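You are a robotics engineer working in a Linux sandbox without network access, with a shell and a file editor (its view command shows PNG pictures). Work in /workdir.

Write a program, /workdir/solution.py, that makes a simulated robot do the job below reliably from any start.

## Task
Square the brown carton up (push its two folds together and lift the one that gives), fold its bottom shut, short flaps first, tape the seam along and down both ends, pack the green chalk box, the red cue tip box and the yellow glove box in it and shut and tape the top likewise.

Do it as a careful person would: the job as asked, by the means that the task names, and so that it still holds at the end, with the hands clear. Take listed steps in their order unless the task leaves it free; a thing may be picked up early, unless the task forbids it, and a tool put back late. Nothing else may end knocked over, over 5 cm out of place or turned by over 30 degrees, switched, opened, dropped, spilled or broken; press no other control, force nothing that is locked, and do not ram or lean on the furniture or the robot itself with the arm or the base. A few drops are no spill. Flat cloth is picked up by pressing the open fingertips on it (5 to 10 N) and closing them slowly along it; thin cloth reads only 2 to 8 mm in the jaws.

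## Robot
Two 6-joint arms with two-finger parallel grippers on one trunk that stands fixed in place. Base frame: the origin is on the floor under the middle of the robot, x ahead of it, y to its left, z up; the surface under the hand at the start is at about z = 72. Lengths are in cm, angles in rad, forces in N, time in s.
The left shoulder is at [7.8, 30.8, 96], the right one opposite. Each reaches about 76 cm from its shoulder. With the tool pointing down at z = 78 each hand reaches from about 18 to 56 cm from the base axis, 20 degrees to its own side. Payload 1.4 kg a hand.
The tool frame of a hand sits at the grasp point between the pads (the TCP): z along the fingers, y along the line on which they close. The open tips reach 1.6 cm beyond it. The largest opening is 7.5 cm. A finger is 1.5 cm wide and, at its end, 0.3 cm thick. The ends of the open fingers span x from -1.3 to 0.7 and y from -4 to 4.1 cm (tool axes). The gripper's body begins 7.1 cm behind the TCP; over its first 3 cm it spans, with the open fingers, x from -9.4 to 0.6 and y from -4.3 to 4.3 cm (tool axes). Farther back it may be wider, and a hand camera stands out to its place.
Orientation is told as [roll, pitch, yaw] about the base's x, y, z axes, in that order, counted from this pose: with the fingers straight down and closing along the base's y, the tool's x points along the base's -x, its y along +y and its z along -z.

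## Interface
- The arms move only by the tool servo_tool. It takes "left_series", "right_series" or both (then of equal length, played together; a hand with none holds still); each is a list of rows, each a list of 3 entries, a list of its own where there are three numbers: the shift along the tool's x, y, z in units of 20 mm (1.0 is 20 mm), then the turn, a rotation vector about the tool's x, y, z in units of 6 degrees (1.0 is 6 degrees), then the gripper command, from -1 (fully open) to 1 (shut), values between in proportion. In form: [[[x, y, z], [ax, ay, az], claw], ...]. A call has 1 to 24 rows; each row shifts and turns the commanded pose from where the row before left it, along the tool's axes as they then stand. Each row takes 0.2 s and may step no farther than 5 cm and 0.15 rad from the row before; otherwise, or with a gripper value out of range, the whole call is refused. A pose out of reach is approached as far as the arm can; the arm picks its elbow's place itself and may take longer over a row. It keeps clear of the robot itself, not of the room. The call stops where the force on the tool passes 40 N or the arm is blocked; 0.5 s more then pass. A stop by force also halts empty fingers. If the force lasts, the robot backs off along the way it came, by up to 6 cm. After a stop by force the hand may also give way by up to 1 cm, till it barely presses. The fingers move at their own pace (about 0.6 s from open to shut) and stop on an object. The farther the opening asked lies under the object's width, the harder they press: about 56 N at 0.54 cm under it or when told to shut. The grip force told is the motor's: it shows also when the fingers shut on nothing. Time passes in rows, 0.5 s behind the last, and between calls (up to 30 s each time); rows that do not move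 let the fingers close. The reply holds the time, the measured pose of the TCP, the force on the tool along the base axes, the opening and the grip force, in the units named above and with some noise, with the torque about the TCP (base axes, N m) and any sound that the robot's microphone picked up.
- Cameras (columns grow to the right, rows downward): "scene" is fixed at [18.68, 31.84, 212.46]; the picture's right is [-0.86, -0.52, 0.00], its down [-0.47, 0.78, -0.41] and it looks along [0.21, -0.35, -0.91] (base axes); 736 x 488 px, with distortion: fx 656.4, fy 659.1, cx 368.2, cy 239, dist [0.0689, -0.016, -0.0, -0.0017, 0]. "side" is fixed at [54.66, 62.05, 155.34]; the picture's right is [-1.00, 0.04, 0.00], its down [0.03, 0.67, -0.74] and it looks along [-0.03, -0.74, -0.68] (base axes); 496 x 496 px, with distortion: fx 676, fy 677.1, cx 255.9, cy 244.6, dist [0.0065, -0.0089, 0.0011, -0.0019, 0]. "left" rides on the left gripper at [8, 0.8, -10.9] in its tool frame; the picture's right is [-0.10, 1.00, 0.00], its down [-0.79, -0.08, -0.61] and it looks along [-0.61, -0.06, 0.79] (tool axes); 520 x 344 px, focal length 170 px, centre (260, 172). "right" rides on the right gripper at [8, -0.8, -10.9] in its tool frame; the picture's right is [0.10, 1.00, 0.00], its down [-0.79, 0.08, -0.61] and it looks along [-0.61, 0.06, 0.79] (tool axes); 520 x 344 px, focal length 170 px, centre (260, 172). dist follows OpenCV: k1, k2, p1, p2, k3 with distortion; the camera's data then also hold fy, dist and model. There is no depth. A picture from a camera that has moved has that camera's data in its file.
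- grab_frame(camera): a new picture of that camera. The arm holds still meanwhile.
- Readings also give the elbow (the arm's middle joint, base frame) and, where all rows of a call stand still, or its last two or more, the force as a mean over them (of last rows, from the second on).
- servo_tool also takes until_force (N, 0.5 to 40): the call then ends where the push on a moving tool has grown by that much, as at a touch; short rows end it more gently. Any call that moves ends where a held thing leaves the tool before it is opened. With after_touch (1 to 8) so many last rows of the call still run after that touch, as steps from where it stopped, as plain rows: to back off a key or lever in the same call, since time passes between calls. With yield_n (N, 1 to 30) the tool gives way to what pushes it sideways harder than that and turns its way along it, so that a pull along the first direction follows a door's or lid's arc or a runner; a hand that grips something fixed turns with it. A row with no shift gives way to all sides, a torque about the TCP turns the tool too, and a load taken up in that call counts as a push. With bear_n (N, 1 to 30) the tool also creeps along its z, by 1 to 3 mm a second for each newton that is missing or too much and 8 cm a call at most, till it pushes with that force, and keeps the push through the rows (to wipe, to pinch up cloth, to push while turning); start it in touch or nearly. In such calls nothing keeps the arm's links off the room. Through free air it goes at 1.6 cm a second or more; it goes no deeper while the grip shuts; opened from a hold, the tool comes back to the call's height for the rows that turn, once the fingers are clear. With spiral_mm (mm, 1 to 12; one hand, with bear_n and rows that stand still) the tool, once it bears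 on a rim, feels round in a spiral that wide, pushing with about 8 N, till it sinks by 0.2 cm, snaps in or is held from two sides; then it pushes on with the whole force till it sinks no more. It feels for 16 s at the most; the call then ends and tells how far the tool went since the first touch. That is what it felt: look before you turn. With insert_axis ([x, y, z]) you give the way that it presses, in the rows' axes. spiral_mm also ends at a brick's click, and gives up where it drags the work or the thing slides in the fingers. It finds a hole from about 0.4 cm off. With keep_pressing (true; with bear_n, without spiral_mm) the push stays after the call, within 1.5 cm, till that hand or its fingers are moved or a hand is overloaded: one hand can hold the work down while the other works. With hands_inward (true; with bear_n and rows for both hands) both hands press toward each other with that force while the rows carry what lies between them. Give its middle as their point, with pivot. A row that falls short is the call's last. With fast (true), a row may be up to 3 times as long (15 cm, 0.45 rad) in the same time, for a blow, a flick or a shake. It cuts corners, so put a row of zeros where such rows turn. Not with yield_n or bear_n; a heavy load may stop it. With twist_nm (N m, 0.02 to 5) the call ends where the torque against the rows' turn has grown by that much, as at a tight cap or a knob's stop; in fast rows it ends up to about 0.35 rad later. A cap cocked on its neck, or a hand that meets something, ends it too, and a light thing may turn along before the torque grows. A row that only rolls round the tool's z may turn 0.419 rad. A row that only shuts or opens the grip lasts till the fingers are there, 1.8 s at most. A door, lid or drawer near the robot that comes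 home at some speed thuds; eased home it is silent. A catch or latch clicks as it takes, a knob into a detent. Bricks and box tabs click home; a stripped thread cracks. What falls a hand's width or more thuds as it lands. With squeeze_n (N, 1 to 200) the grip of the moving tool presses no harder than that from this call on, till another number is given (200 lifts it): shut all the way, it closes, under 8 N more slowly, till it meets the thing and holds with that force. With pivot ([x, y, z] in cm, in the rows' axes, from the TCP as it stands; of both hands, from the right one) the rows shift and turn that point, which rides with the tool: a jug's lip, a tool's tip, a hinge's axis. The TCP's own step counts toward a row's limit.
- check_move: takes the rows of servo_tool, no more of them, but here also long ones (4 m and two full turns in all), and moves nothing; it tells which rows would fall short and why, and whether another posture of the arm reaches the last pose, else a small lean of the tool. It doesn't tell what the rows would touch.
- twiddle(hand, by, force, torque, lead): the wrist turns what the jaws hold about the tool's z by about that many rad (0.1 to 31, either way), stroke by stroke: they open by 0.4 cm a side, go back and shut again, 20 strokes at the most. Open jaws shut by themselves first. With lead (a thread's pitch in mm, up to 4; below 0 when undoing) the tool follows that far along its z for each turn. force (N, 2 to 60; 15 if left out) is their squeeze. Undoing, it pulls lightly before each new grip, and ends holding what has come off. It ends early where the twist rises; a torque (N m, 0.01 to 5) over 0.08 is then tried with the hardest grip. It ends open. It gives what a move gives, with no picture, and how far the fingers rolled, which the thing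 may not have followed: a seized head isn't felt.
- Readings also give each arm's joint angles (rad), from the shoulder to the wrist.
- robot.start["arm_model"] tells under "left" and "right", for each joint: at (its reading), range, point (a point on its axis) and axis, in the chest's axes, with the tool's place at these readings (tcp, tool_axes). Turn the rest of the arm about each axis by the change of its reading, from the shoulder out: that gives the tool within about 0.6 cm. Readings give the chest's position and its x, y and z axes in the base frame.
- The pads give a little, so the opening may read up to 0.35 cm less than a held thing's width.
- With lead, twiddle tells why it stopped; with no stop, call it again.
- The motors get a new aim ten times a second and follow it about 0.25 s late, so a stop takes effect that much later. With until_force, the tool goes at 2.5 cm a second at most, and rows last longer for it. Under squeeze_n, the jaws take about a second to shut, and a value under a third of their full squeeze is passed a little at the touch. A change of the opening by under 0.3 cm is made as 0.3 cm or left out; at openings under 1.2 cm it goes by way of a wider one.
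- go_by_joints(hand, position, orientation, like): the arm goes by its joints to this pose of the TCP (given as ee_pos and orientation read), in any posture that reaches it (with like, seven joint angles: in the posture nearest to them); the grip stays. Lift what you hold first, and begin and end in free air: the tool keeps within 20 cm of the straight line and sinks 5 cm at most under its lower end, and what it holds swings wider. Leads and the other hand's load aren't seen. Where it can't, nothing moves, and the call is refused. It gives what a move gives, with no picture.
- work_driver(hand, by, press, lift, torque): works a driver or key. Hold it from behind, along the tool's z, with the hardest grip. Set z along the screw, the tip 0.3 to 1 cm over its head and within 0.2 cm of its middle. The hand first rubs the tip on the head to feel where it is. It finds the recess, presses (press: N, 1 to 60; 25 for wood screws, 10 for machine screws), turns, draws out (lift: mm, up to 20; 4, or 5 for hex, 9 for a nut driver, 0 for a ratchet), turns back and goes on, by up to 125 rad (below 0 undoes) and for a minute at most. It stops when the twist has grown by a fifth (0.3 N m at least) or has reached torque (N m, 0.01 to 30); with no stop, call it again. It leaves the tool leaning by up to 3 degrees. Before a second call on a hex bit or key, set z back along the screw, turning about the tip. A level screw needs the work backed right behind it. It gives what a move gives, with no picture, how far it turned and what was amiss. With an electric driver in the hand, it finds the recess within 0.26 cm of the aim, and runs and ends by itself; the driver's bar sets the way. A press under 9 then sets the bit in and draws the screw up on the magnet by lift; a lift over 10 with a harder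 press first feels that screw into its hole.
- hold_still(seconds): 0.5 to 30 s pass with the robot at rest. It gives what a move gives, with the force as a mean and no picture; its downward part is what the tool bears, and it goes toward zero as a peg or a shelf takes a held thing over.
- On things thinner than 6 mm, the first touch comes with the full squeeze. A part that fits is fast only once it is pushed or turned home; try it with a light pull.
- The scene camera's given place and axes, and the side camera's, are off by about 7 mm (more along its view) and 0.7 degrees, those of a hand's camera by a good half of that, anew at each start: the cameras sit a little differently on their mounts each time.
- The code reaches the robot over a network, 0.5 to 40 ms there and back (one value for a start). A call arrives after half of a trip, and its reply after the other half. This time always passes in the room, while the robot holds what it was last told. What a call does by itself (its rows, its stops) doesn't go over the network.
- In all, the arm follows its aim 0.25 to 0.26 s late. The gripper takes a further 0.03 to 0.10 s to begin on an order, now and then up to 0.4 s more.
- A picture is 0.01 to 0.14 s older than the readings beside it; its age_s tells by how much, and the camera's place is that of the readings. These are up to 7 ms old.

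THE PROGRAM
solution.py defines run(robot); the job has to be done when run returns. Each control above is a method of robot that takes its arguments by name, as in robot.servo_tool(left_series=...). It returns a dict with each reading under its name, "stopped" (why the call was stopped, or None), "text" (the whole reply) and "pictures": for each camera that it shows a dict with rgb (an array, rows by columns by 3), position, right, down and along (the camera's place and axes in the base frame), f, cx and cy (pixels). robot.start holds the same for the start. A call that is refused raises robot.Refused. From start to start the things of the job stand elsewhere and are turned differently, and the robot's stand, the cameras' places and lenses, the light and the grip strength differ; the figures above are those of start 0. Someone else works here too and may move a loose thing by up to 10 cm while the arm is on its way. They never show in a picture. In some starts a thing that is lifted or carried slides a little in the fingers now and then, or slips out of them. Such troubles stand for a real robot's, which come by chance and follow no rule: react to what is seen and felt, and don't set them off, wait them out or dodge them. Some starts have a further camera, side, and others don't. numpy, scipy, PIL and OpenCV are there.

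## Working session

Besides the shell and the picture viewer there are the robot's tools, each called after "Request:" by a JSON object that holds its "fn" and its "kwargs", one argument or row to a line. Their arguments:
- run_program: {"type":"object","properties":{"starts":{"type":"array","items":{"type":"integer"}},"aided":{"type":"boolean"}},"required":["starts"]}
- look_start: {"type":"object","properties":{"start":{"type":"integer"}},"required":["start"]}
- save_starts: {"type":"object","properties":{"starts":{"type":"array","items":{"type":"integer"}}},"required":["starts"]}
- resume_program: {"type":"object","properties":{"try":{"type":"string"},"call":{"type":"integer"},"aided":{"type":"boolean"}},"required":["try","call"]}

Start 0 reads:
t: 0.0
left_ee_pos: [37.42, 45.56, 93.27]
left_orientation: [0.008, -0.014, 0.016]
left_force: [0.0, -0.1, -0.6]
left_moment: [0.01, -0.01, 0.03]
left_opening: 7.5
left_grip_force: 0.2
left_joint angles: [-0.41, 0.456, 0.0, 1.449, 1.222, 1.574, -0.394]
left_elbow: [18.49, 35.41, 119.68]
right_ee_pos: [37.54, -25.13, 92.98]
right_orientation: [0.01, 0.0, 0.005]
right_force: [0.2, -0.8, 0.7]
right_moment: [0.02, 0.0, 0.01]
right_opening: 7.5
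right_grip_force: 0.0
right_joint angles: [0.131, 0.36, 0.0, 1.599, 1.182, 1.56, 0.126]
right_elbow: [17.21, -28.51, 120.68]
chest position: [-0.0, -0.01, 95.98]
chest axes: [[1.0, 0.0, 0.0], [0.0, 1.0, 0.0], [0.0, 0.0, 1.0]]
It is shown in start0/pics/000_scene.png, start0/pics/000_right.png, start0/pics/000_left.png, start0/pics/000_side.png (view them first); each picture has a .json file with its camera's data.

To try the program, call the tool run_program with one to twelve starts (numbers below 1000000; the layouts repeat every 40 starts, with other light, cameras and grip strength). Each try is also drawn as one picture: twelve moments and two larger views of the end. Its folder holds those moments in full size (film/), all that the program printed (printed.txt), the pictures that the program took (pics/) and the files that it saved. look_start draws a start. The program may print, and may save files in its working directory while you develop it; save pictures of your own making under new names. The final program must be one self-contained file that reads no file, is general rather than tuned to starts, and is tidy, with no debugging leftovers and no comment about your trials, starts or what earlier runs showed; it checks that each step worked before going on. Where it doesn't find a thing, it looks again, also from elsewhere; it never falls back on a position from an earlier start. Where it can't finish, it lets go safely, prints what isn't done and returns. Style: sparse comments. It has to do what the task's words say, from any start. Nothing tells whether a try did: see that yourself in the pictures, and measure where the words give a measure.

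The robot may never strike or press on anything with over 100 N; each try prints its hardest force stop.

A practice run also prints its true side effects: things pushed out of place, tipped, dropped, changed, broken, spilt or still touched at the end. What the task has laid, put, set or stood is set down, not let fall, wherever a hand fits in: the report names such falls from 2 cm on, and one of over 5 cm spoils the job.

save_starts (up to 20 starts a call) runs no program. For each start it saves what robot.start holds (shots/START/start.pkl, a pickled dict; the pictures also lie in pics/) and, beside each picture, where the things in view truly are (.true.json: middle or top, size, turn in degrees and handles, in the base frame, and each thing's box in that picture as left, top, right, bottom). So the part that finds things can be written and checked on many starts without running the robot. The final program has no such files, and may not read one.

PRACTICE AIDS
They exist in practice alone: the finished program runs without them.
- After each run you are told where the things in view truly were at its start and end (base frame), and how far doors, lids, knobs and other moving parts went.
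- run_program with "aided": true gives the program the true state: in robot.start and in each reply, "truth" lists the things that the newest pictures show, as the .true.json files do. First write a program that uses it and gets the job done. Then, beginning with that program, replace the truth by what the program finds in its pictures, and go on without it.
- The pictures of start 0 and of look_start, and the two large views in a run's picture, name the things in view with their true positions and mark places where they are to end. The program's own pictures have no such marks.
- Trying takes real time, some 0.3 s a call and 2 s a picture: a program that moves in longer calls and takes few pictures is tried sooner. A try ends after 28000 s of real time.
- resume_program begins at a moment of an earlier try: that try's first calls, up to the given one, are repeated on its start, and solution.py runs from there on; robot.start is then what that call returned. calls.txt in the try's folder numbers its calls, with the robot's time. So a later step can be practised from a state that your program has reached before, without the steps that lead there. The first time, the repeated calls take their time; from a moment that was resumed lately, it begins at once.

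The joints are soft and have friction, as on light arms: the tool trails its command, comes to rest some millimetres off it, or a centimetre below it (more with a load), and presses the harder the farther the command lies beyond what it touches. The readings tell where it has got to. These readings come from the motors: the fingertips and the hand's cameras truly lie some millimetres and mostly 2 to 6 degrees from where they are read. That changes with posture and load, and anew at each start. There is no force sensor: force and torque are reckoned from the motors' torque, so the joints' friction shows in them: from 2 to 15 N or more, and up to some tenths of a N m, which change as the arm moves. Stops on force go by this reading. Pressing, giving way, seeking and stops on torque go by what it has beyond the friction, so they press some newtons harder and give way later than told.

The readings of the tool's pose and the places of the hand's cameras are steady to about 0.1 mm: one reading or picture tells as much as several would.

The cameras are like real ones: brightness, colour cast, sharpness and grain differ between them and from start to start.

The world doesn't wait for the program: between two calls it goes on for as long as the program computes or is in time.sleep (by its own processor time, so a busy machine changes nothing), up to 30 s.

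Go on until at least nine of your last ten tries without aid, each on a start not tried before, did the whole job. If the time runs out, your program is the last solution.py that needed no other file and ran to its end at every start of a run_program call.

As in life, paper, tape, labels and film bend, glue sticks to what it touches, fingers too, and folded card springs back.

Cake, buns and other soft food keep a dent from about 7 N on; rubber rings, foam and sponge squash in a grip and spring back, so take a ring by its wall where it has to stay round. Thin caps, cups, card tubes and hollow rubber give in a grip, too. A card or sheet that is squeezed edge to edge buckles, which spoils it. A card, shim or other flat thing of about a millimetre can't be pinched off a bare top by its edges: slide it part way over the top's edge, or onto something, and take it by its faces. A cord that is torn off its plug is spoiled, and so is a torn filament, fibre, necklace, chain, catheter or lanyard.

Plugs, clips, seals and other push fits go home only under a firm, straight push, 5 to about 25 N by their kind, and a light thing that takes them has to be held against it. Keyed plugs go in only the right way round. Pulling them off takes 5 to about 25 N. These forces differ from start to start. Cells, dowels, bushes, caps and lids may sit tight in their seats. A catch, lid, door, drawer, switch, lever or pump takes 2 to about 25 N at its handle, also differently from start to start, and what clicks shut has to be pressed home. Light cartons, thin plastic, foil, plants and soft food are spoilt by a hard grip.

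```bash
cd /workdir; ls -laR . | head -50; nproc; free -g; python3 -V; pip list 2>/dev/null
```

```text
.:
total 16
drwxr-xr-x  4 agent agent 4096 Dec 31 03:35 .
drwxr-xr-x 22 root  root  4096 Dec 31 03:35 ..
drwxr-xr-x  2 agent agent 4096 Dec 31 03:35 pics
drwxr-xr-x  3 agent agent 4096 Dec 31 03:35 start0

./pics:
total 8
drwxr-xr-x 2 agent agent 4096 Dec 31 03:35 .
drwxr-xr-x 4 agent agent 4096 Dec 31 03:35 ..

./start0:
total 12
drwxr-xr-x 3 agent agent 4096 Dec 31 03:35 .
drwxr-xr-x 4 agent agent 4096 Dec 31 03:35 ..
drwxr-xr-x 2 agent agent 4096 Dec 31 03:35 pics

./start0/pics:
total 1408
drwxr-xr-x 2 agent agent   4096 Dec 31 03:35 .
drwxr-xr-x 3 agent agent   4096 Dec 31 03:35 ..
-rw-r--r-- 1 agent agent    197 Jan  1  1970 000_left.json
-rw-r--r-- 1 agent agent 263343 Jan  1  1970 000_left.png
-rw-r--r-- 1 agent agent    196 Jan  1  1970 000_right.json
-rw-r--r-- 1 agent agent 265524 Jan  1  1970 000_right.png
-rw-r--r-- 1 agent agent    273 Jan  1  1970 000_scene.json
-rw-r--r-- 1 agent agent 479497 Jan  1  1970 000_scene.png
-rw-r--r-- 1 agent agent    274 Jan  1  1970 000_side.json
-rw-r--r-- 1 agent agent 399546 Jan  1  1970 000_side.png
2
               total        used        free      shared  buff/cache   available
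Mem:               3           0           3           0           0           3
Swap:              0           0           0
Python 3.13.15
```

View /workdir/start0/pics/000_scene.png

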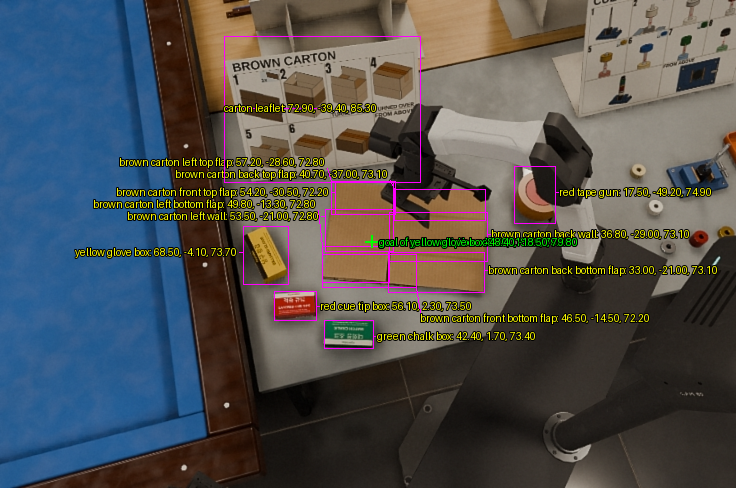

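View /workdir/start0/pics/000_side.png

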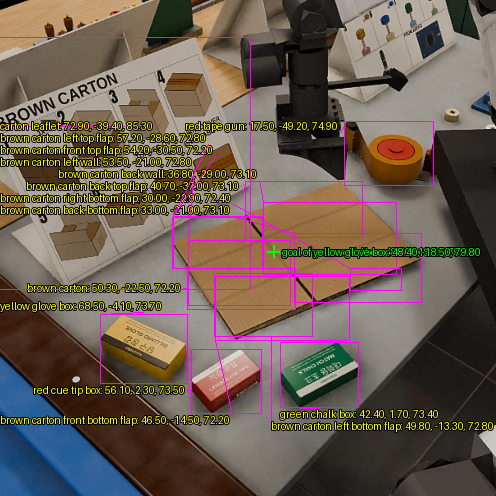

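View /workdir/start0/pics/000_left.png

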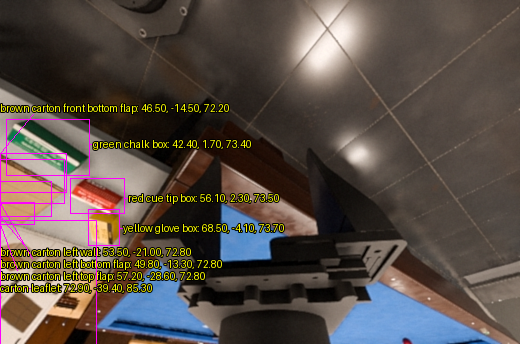

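View /workdir/start0/pics/000_right.png

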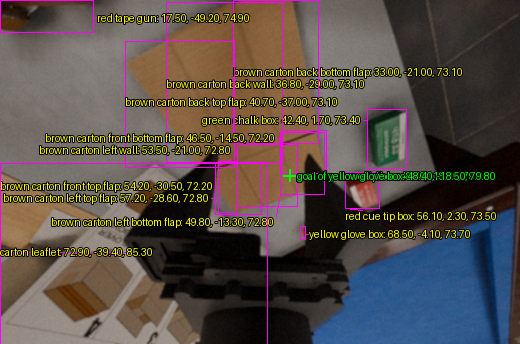

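Request:
{"fn": "save_starts", "kwargs": {
  "starts": [0,1,2,3,4,5,6,7,8,9,10,11,12,13,14,15,16,17,18,19]
}}

```text
shots/0: start.pkl, pics/000_scene.true.json, pics/000_right.true.json, pics/000_left.true.json, pics/000_side.true.json
shots/1: start.pkl, pics/000_scene.true.json, pics/000_right.true.json, pics/000_left.true.json, pics/000_side.true.json
shots/2: start.pkl, pics/000_scene.true.json, pics/000_right.true.json, pics/000_left.true.json, pics/000_side.true.json
shots/3: start.pkl, pics/000_scene.true.json, pics/000_right.true.json, pics/000_left.true.json, pics/000_side.true.json
shots/4: start.pkl, pics/000_scene.true.json, pics/000_right.true.json, pics/000_left.true.json, pics/000_side.true.json
shots/5: start.pkl, pics/000_scene.true.json, pics/000_right.true.json, pics/000_left.true.json, pics/000_side.true.json
shots/6: start.pkl, pics/000_scene.true.json, pics/000_right.true.json, pics/000_left.true.json, pics/000_side.true.json
shots/7: start.pkl, pics/000_scene.true.json, pics/000_right.true.json, pics/000_left.true.json, pics/000_side.true.json
shots/8: start.pkl, pics/000_scene.true.json, pics/000_right.true.json, pics/000_left.true.json, pics/000_side.true.json
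shots/9: start.pkl, pics/000_scene.true.json, pics/000_right.true.json, pics/000_left.true.json, pics/000_side.true.json
shots/10: start.pkl, pics/000_scene.true.json, pics/000_right.true.json, pics/000_left.true.json, pics/000_side.true.json
shots/11: start.pkl, pics/000_scene.true.json, pics/000_right.true.json, pics/000_left.true.json, pics/000_side.true.json
shots/12: start.pkl, pics/000_scene.true.json, pics/000_right.true.json, pics/000_left.true.json, pics/000_side.true.json
shots/13: start.pkl, pics/000_scene.true.json, pics/000_right.true.json, pics/000_left.true.json, pics/000_side.true.json
shots/14: start.pkl, pics/000_scene.true.json, pics/000_right.true.json, pics/000_left.true.json, pics/000_side.true.json
shots/15: start.pkl, pics/000_scene.true.json, pics/000_right.true.json, pics/000_left.true.json, pics/000_side.true.json
shots/16: start.pkl, pics/000_scene.true.json, pics/000_right.true.json, pics/000_left.true.json, pics/000_side.true.json
shots/17: start.pkl, pics/000_scene.true.json, pics/000_right.true.json, pics/000_left.true.json, pics/000_side.true.json
shots/18: start.pkl, pics/000_scene.true.json, pics/000_right.true.json, pics/000_left.true.json, pics/000_side.true.json
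shots/19: start.pkl, pics/000_scene.true.json, pics/000_right.true.json, pics/000_left.true.json, pics/000_side.true.json
```

```bash
cd /workdir; cat start0/pics/*.json; python3 -c "
import numpy, scipy, cv2, PIL
print(numpy.__version__, scipy.__version__, cv2.__version__, PIL.__version__)
try:
    import matplotlib; print('mpl')
except Exception as e: print(e)
try:
    import mujoco; print('mj')
except Exception as e: print(e)
"; which gcc g++ cc
```

```text
{"position": [29.29, 46.13, 104.13], "right": [0.0819, 0.9966, 0.0096], "down": [0.7786, -0.0699, 0.6236], "along": [0.6222, -0.0437, -0.7816], "f": 170.5, "cx": 260.0, "cy": 172.0, "age_s": 0.045}{"position": [29.57, -26.06, 103.8], "right": [-0.1019, 0.9947, 0.0103], "down": [0.7851, 0.0741, 0.6148], "along": [0.6109, 0.0707, -0.7886], "f": 170.5, "cx": 260.0, "cy": 172.0, "age_s": 0.042}{"position": [18.68, 31.84, 212.46], "right": [-0.8564, -0.5163, 0.0], "down": [-0.4717, 0.7823, -0.4068], "along": [0.2101, -0.3484, -0.9135], "f": 656.4, "cx": 368.2, "cy": 239.0, "fy": 659.1, "dist": [0.0689, -0.016, -0.0, -0.0017, 0], "model": "radial", "age_s": 0.051}{"position": [54.66, 62.05, 155.34], "right": [-0.9991, 0.0421, 0.0], "down": [0.0284, 0.6747, -0.7375], "along": [-0.031, -0.7369, -0.6753], "f": 676.0, "cx": 255.9, "cy": 244.6, "fy": 677.1, "dist": [0.0065, -0.0089, 0.0011, -0.0019, 0], "model": "radial", "age_s": 0.036}2.3.5 1.16.1 4.12.0 12.3.0
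No module named 'matplotlib'
mjwhich: no gcc in (/usr/local/sbin:/usr/local/bin:/usr/sbin:/usr/bin:/sbin:/bin)
which: no g++ in (/usr/local/sbin:/usr/local/bin:/usr/sbin:/usr/bin:/sbin:/bin)
which: no cc in (/usr/local/sbin:/usr/local/bin:/usr/sbin:/usr/bin:/sbin:/bin)
```

Request:
{"fn": "save_starts", "kwargs": {
  "starts": [20,21,22,23,24,25,26,27,28,29,30,31,32,33,34,35,36,37,38,39]
}}

```text
shots/20: start.pkl, pics/000_scene.true.json, pics/000_right.true.json, pics/000_left.true.json, pics/000_side.true.json
shots/21: start.pkl, pics/000_scene.true.json, pics/000_right.true.json, pics/000_left.true.json, pics/000_side.true.json
shots/22: start.pkl, pics/000_scene.true.json, pics/000_right.true.json, pics/000_left.true.json, pics/000_side.true.json
shots/23: start.pkl, pics/000_scene.true.json, pics/000_right.true.json, pics/000_left.true.json, pics/000_side.true.json
shots/24: start.pkl, pics/000_scene.true.json, pics/000_right.true.json, pics/000_left.true.json, pics/000_side.true.json
shots/25: start.pkl, pics/000_scene.true.json, pics/000_right.true.json, pics/000_left.true.json, pics/000_side.true.json
shots/26: start.pkl, pics/000_scene.true.json, pics/000_right.true.json, pics/000_left.true.json, pics/000_side.true.json
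shots/27: start.pkl, pics/000_scene.true.json, pics/000_right.true.json, pics/000_left.true.json, pics/000_side.true.json
shots/28: start.pkl, pics/000_scene.true.json, pics/000_right.true.json, pics/000_left.true.json, pics/000_side.true.json
shots/29: start.pkl, pics/000_scene.true.json, pics/000_right.true.json, pics/000_left.true.json, pics/000_side.true.json
shots/30: start.pkl, pics/000_scene.true.json, pics/000_right.true.json, pics/000_left.true.json, pics/000_side.true.json
shots/31: start.pkl, pics/000_scene.true.json, pics/000_right.true.json, pics/000_left.true.json, pics/000_side.true.json
shots/32: start.pkl, pics/000_scene.true.json, pics/000_right.true.json, pics/000_left.true.json, pics/000_side.true.json
shots/33: start.pkl, pics/000_scene.true.json, pics/000_right.true.json, pics/000_left.true.json, pics/000_side.true.json
shots/34: start.pkl, pics/000_scene.true.json, pics/000_right.true.json, pics/000_left.true.json, pics/000_side.true.json
shots/35: start.pkl, pics/000_scene.true.json, pics/000_right.true.json, pics/000_left.true.json, pics/000_side.true.json
shots/36: start.pkl, pics/000_scene.true.json, pics/000_right.true.json, pics/000_left.true.json, pics/000_side.true.json
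shots/37: start.pkl, pics/000_scene.true.json, pics/000_right.true.json, pics/000_left.true.json, pics/000_side.true.json
shots/38: start.pkl, pics/000_scene.true.json, pics/000_right.true.json, pics/000_left.true.json, pics/000_side.true.json
shots/39: start.pkl, pics/000_scene.true.json, pics/000_right.true.json, pics/000_left.true.json, pics/000_side.true.json
```

```bash
cd /workdir; ls shots/0 shots/0/pics; python3 -c "
import json,pickle
for o in json.load(open('shots/0/pics/000_scene.true.json')): print(o)
s=pickle.load(open('shots/0/start.pkl','rb'))
for k,v in s.items():
    if k=='pictures':
        for c,p in v.items(): print(c,{a:(b.shape if a=='rgb' else b) for a,b in p.items()})
    else: print(k,repr(v))
"
```

```text
shots/0:
pics
start.pkl

shots/0/pics:
000_left.json
000_left.png
000_left.true.json
000_right.json
000_right.png
000_right.true.json
000_scene.json
000_scene.png
000_scene.true.json
000_side.json
000_side.png
000_side.true.json
time_s
things
stopped None
text 't: 0.0\nleft_ee_pos: [37.42, 45.56, 93.27]\nleft_orientation: [0.008, -0.014, 0.016]\nleft_force: [0.0, -0.1, -0.6]\nleft_moment: [0.01, -0.01, 0.03]\nleft_opening: 7.5\nleft_grip_force: 0.2\nleft_joint angles: [-0.41, 0.456, 0.0, 1.449, 1.222, 1.574, -0.394]\nleft_elbow: [18.49, 35.41, 119.68]\nright_ee_pos: [37.54, -25.13, 92.98]\nright_orientation: [0.01, 0.0, 0.005]\nright_force: [0.2, -0.8, 0.7]\nright_moment: [0.02, 0.0, 0.01]\nright_opening: 7.5\nright_grip_force: 0.0\nright_joint angles: [0.131, 0.36, 0.0, 1.599, 1.182, 1.56, 0.126]\nright_elbow: [17.21, -28.51, 120.68]\nchest position: [-0.0, -0.01, 95.98]\nchest axes: [[1.0, 0.0, 0.0], [0.0, 1.0, 0.0], [0.0, 0.0, 1.0]]'
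t 0.0
left_ee_pos [37.42, 45.56, 93.27]
left_orientation [0.008, -0.014, 0.016]
left_force [0.0, -0.1, -0.6]
left_moment [0.01, -0.01, 0.03]
left_opening 7.5
left_grip_force 0.2
left_joint angles [-0.41, 0.456, 0.0, 1.449, 1.222, 1.574, -0.394]
left_elbow [18.49, 35.41, 119.68]
right_ee_pos [37.54, -25.13, 92.98]
right_orientation [0.01, 0.0, 0.005]
right_force [0.2, -0.8, 0.7]
right_moment [0.02, 0.0, 0.01]
right_opening 7.5
right_grip_force 0.0
right_joint angles [0.131, 0.36, 0.0, 1.599, 1.182, 1.56, 0.126]
right_elbow [17.21, -28.51, 120.68]
chest position [-0.0, -0.01, 95.98]
chest axes [[1.0, 0.0, 0.0], [0.0, 1.0, 0.0], [0.0, 0.0, 1.0]]
scene {'position': array([ 18.68,  31.84, 212.46]), 'right': array([-0.8564, -0.5163,  0.    ]), 'down': array([-0.4717,  0.7823, -0.4068]), 'along': array([ 0.2101, -0.3484, -0.9135]), 'f': 656.4, 'cx': 368.2, 'cy': 239.0, 'fy': 659.1, 'dist': array([ 0.0689, -0.016 , -0.    , -0.0017,  0.    ]), 'model': 'radial', 'age_s': 0.051, 'rgb': (488, 736, 3)}
right {'position': array([ 29.57, -26.06, 103.8 ]), 'right': array([-0.1019,  0.9947,  0.0103]), 'down': array([0.7851, 0.0741, 0.6148]), 'along': array([ 0.6109,  0.0707, -0.7886]), 'f': 170.5, 'cx': 260.0, 'cy': 172.0, 'age_s': 0.042, 'rgb': (344, 520, 3)}
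left {'position': array([ 29.29,  46.13, 104.13]), 'right': array([0.0819, 0.9966, 0.0096]), 'down': array([ 0.7786, -0.0699,  0.6236]), 'along': array([ 0.6222, -0.0437, -0.7816]), 'f': 170.5, 'cx': 260.0, 'cy': 172.0, 'age_s': 0.045, 'rgb': (344, 520, 3)}
side {'position': array([ 54.66,  62.05, 155.34]), 'right': array([-0.9991,  0.0421,  0.    ]), 'down': array([ 0.0284,  0.6747, -0.7375]), 'along': array([-0.031 , -0.7369, -0.6753]), 'f': 676.0, 'cx': 255.9, 'cy': 244.6, 'fy': 677.1, 'dist': array([ 0.0065, -0.0089,  0.0011, -0.0019,  0.    ]), 'model': 'radial', 'age_s': 0.036, 'rgb': (496, 496, 3)}
arm_model {'left': {'at': [-0.41033, 0.45466, 0.0, 1.4495, 1.22156, 1.57394, -0.39479], 'range': [[-2.58309, 3.01942], [-1.53589, 2.05949], [0.0, 0.0], [0.03491, 3.05433], [-1.53589, 1.53589], [0.03491, 3.10669], [-2.05949, 2.05949]], 'point': [[6.0, 30.0, -4.09], [7.83, 30.8, 0.0], [7.83, 30.8, 0.0], [18.47, 35.42, 23.72], [41.5, 45.44, 21.37], [45.22, 47.07, 14.03], [41.65, 45.52, 10.44]], 'axis': [[0.0, 0.0, -1.0], [-0.399, 0.917, 0.0], [0.0, 0.0, 0.0], [-0.399, 0.917, 0.0], [-0.399, 0.917, 0.0], [0.9169, 0.3989, 0.0158], [-0.0133, -0.0091, 0.9999]], 'slides': [False, False, False, False, False, False, False], 'tcp': [37.43, 45.57, -2.72], 'tool_axes': [[-0.9998, -0.0156, -0.0134], [-0.0157, 0.9998, 0.0089], [0.0133, 0.0091, -0.9999]]}, 'right': {'at': [0.13073, 0.35954, 0.0, 1.59907, 1.18124, 1.55963, 0.12619], 'range': [[-2.58309, 3.01942], [-1.53589, 2.05949], [0.0, 0.0], [0.03491, 3.05433], [-1.53589, 1.53589], [0.03491, 3.10669], [-2.05949, 2.05949]], 'point': [[6.0, -30.0, -4.09], [7.98, -29.74, 0.0], [7.98, -29.74, 0.0], [17.19, -28.53, 24.71], [41.93, -25.27, 21.0], [45.86, -24.76, 13.61], [41.94, -25.23, 10.07]], 'axis': [[0.0, 0.0, 1.0], [-0.1304, 0.9915, 0.0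], [0.0, 0.0, 0.0], [-0.1304, 0.9915, 0.0], [-0.1304, 0.9915, 0.0], [-0.9915, -0.1304, -0.0017], [0.0002, 0.0113, -0.9999]], 'slides': [False, False, False, False, False, False, False], 'tcp': [37.54, -25.11, -3.03], 'tool_axes': [[-1.0, -0.0045, -0.0003], [-0.0045, 0.9999, 0.0113], [0.0002, 0.0113, -0.9999]]}}
```

```bash
cd /workdir; python3 -c "
import json,pickle
for s in [0,1]:
  d=json.load(open(f'shots/{s}/pics/000_scene.true.json'))
  for o in d['things']: print(o)
"
mkdir -p v; python3 -c "
from PIL import Image
import os
for k in range(0,40,10):
    W=Image.new('RGB',(736*2+0,488*5))
    for i in range(10):
        im=Image.open(f'shots/{k+i}/pics/000_scene.png'); print(k+i,im.size, os.path.exists(f'shots/{k+i}/pics/000_side.png'))
        W.paste(im,((i%2)*736,(i//2)*488))
    W.save(f'v/scenes{k}.jpg',quality=90)
"
```

```text
{'name': 'brown carton', 'centre': [50.3, -22.5, 72.2], 'size': [22.0, 10.1, 0.4], 'yaw': -154.0, 'tilt': 0, 'foot_top_z': [72.0, 72.3]}
{'name': 'green chalk box', 'centre': [42.4, 1.7, 73.4], 'size': [10.5, 5.4, 2.8], 'yaw': 29.0, 'tilt': 0, 'foot_top_z': [72.0, 74.8], 'box': [324, 320, 373, 348]}
{'name': 'brown carton inside', 'top': [48.4, -18.5, 79.8], 'size': [20.8, 13.8], 'yaw': -154.0}
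{'name': 'red cue tip box', 'centre': [56.1, 2.3, 73.5], 'size': [9.0, 5.0, 3.0], 'yaw': -144.0, 'tilt': 0, 'foot_top_z': [72.0, 75.0], 'box': [274, 291, 316, 320]}
{'name': 'yellow glove box', 'centre': [68.5, -4.1, 73.7], 'size': [12.0, 5.6, 3.4], 'yaw': -32.0, 'tilt': 0, 'foot_top_z': [72.0, 75.4], 'box': [243, 226, 288, 284]}
{'name': 'brown carton back wall', 'centre': [36.8, -29.0, 73.1], 'moves': 'turns', 'axis': [-0.43, 0.9, 0.0], 'pivot': [26.9, -33.8, 72.9], 'now': 178.0, 'shut_open': [90.0, 0.0], 'box': [389, 212, 487, 261]}
{'name': 'brown carton back bottom flap', 'centre': [33.0, -21.0, 73.1], 'handles': [[28.5, -19.9, 73.1]], 'moves': 'turns', 'axis': [-0.9, -0.43, 0.0], 'pivot': [34.6, -24.4, 73.1], 'now': 0.0, 'shut_open': [90.0, 0.0], 'box': [388, 252, 484, 292]}
{'name': 'brown carton right bottom flap', 'centre': [30.0, -22.9, 72.4], 'handles': [[30.9, -19.2, 72.4]], 'moves': 'turns', 'axis': [0.9, 0.43, -0.03], 'pivot': [31.6, -26.3, 72.4], 'now': -0.0, 'shut_open': [90.0, 0.0]}
{'name': 'brown carton back top flap', 'centre': [40.7, -37.0, 73.1], 'handles': [[42.0, -39.7, 73.1]], 'moves': 'turns', 'axis': [0.9, 0.43, 0.0], 'pivot': [39.0, -33.6, 73.1], 'now': 0.0, 'shut_open': [90.0, 0.0], 'box': [394, 189, 485, 220]}
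{'name': 'brown carton front bottom flap', 'centre': [46.5, -14.5, 72.2], 'handles': [[48.4, -10.3, 72.2]], 'moves': 'turns', 'axis': [0.9, 0.43, 0.0], 'pivot': [48.2, -17.9, 72.2], 'now': 0.0, 'shut_open': [90.0, 0.0], 'box': [322, 254, 416, 287]}
{'name': 'brown carton left wall', 'centre': [53.5, -21.0, 72.8], 'moves': 'turns', 'axis': [-0.43, 0.9, 0.0], 'pivot': [46.8, -24.2, 72.9], 'now': 2.0, 'shut_open': [90.0, 0.0], 'box': [325, 209, 393, 251]}
{'name': 'brown carton left bottom flap', 'centre': [49.8, -13.3, 72.8], 'handles': [[46.4, -11.7, 72.9]], 'moves': 'turns', 'axis': [-0.9, -0.43, 0.03], 'pivot': [51.5, -16.8, 72.8], 'now': 0.0, 'shut_open': [90.0, 0.0], 'box': [322, 246, 389, 282]}
{'name': 'brown carton front top flap', 'centre': [54.2, -30.5, 72.2], 'handles': [[55.5, -33.2, 72.2]], 'moves': 'turns', 'axis': [-0.9, -0.43, 0.0], 'pivot': [52.5, -27.1, 72.2], 'now': 0.0, 'shut_open': [90.0, 0.0], 'box': [335, 181, 395, 214]}
{'name': 'brown carton left top flap', 'centre': [57.2, -28.6, 72.8], 'handles': [[58.5, -31.3, 72.8]], 'moves': 'turns', 'axis': [0.9, 0.43, -0.03], 'pivot': [55.5, -25.2, 72.8], 'now': 0.0, 'shut_open': [90.0, 0.0], 'box': [331, 181, 393, 214]}
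{'name': 'red tape gun', 'centre': [17.5, -49.2, 74.9], 'size': [30.7, 12.5, 5.8], 'yaw': -21.0, 'tilt': 0, 'foot_top_z': [72.0, 77.8], 'handles': [[8.1, -47.4, 74.9]], 'box': [514, 166, 555, 223]}
{'name': 'carton leaflet', 'centre': [72.9, -39.4, 85.3], 'size': [42.0, 19.3, 26.5], 'yaw': -140.0, 'tilt': 0, 'foot_top_z': [72.0, 98.5], 'box': [224, 36, 420, 182]}
{'name': 'brown carton', 'centre': [45.4, -18.8, 72.2], 'size': [22.0, 10.1, 0.4], 'yaw': -119.0, 'tilt': 0, 'foot_top_z': [72.0, 72.3], 'box': [351, 230, 427, 317]}
{'name': 'green chalk box', 'centre': [56.8, 6.6, 73.4], 'size': [10.5, 5.4, 2.8], 'yaw': -8.0, 'tilt': 0, 'foot_top_z': [72.0, 74.8], 'box': [318, 375, 377, 410]}
{'name': 'brown carton inside', 'top': [41.5, -16.7, 79.8], 'size': [20.8, 13.8], 'yaw': -119.0}
{'name': 'red cue tip box', 'centre': [64.3, -4.2, 73.5], 'size': [9.0, 5.0, 3.0], 'yaw': -147.0, 'tilt': 0, 'foot_top_z': [72.0, 75.0], 'box': [279, 311, 333, 361]}
{'name': 'yellow glove box', 'centre': [75.7, -15.9, 73.7], 'size': [12.0, 5.6, 3.4], 'yaw': 136.0, 'tilt': 0, 'foot_top_z': [72.0, 75.4], 'box': [214, 250, 281, 311]}
{'name': 'brown carton back bottom flap', 'centre': [30.5, -27.7, 73.1], 'handles': [[26.2, -29.5, 73.1]], 'moves': 'turns', 'axis': [-0.48, -0.88, 0.0], 'pivot': [33.8, -29.6, 73.1], 'now': 0.0, 'shut_open': [90.0, 0.0], 'box': [428, 177, 498, 263]}
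{'name': 'brown carton back wall', 'centre': [38.3, -32.0, 73.1], 'moves': 'turns', 'axis': [-0.88, 0.48, 0.0], 'pivot': [33.0, -41.7, 72.9], 'now': 178.0, 'shut_open': [90.0, 0.0], 'box': [382, 146, 450, 250]}
{'name': 'brown carton left bottom flap', 'centre': [39.6, -11.7, 72.8], 'handles': [[35.9, -12.4, 72.9]], 'moves': 'turns', 'axis': [-0.48, -0.88, 0.03], 'pivot': [43.0, -13.5, 72.8], 'now': 0.0, 'shut_open': [90.0, 0.0], 'box': [397, 250, 460, 331]}
{'name': 'brown carton front bottom flap', 'centre': [37.6, -14.6, 72.2], 'handles': [[36.7, -10.0, 72.2]], 'moves': 'turns', 'axis': [0.48, 0.88, 0.0], 'pivot': [41.0, -16.4, 72.2], 'now': 0.0, 'shut_open': [90.0, 0.0], 'box': [399, 248, 462, 332]}
{'name': 'brown carton back top flap', 'centre': [46.1, -36.2, 73.1], 'handles': [[48.7, -37.6, 73.1]], 'moves': 'turns', 'axis': [0.48, 0.88, 0.0], 'pivot': [42.7, -34.4, 73.1], 'now': 0.0, 'shut_open': [90.0, 0.0], 'box': [349, 127, 421, 228]}
{'name': 'red tape gun', 'centre': [22.0, -46.0, 74.9], 'size': [30.7, 12.5, 5.8], 'yaw': -46.0, 'tilt': 0, 'foot_top_z': [72.0, 77.8], 'handles': [[14.3, -40.5, 74.9]], 'box': [452, 54, 538, 155]}
{'name': 'brown carton left wall', 'centre': [47.1, -15.7, 72.8], 'moves': 'turns', 'axis': [-0.88, 0.48, 0.0], 'pivot': [43.5, -22.3, 72.9], 'now': 2.0, 'shut_open': [90.0, 0.0], 'box': [353, 230, 426, 316]}
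{'name': 'brown carton front top flap', 'centre': [53.2, -23.1, 72.2], 'handles': [[55.9, -24.5, 72.2]], 'moves': 'turns', 'axis': [-0.48, -0.88, 0.0], 'pivot': [49.9, -21.2, 72.2], 'now': 0.0, 'shut_open': [90.0, 0.0], 'box': [319, 214, 382, 294]}
{'name': 'brown carton left top flap', 'centre': [54.6, -19.8, 72.8], 'handles': [[57.2, -21.2, 72.8]], 'moves': 'turns', 'axis': [0.48, 0.88, -0.03], 'pivot': [51.2, -18.0, 72.8], 'now': 0.0, 'shut_open': [90.0, 0.0], 'box': [320, 217, 384, 295]}
{'name': 'carton leaflet', 'centre': [61.0, -54.1, 85.3], 'size': [42.0, 19.3, 26.5], 'yaw': -150.0, 'tilt': 0, 'foot_top_z': [72.0, 98.5], 'box': [167, -15, 416, 191]}
0 (736, 488) True
1 (736, 488) True
2 (736, 488) True
3 (736, 488) True
4 (736, 488) True
5 (736, 488) True
6 (736, 488) True
7 (736, 488) True
8 (736, 488) True
9 (736, 488) True
10 (736, 488) True
11 (736, 488) True
12 (736, 488) True
13 (736, 488) True
14 (736, 488) True
15 (736, 488) True
16 (736, 488) True
17 (736, 488) True
18 (736, 488) True
19 (736, 488) True
20 (736, 488) True
21 (736, 488) True
22 (736, 488) True
23 (736, 488) True
24 (736, 488) True
25 (736, 488) True
26 (736, 488) True
27 (736, 488) True
28 (736, 488) True
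29 (736, 488) True
30 (736, 488) True
31 (736, 488) True
32 (736, 488) True
33 (736, 488) True
34 (736, 488) True
35 (736, 488) True
36 (736, 488) True
37 (736, 488) True
38 (736, 488) True
39 (736, 488) True
```

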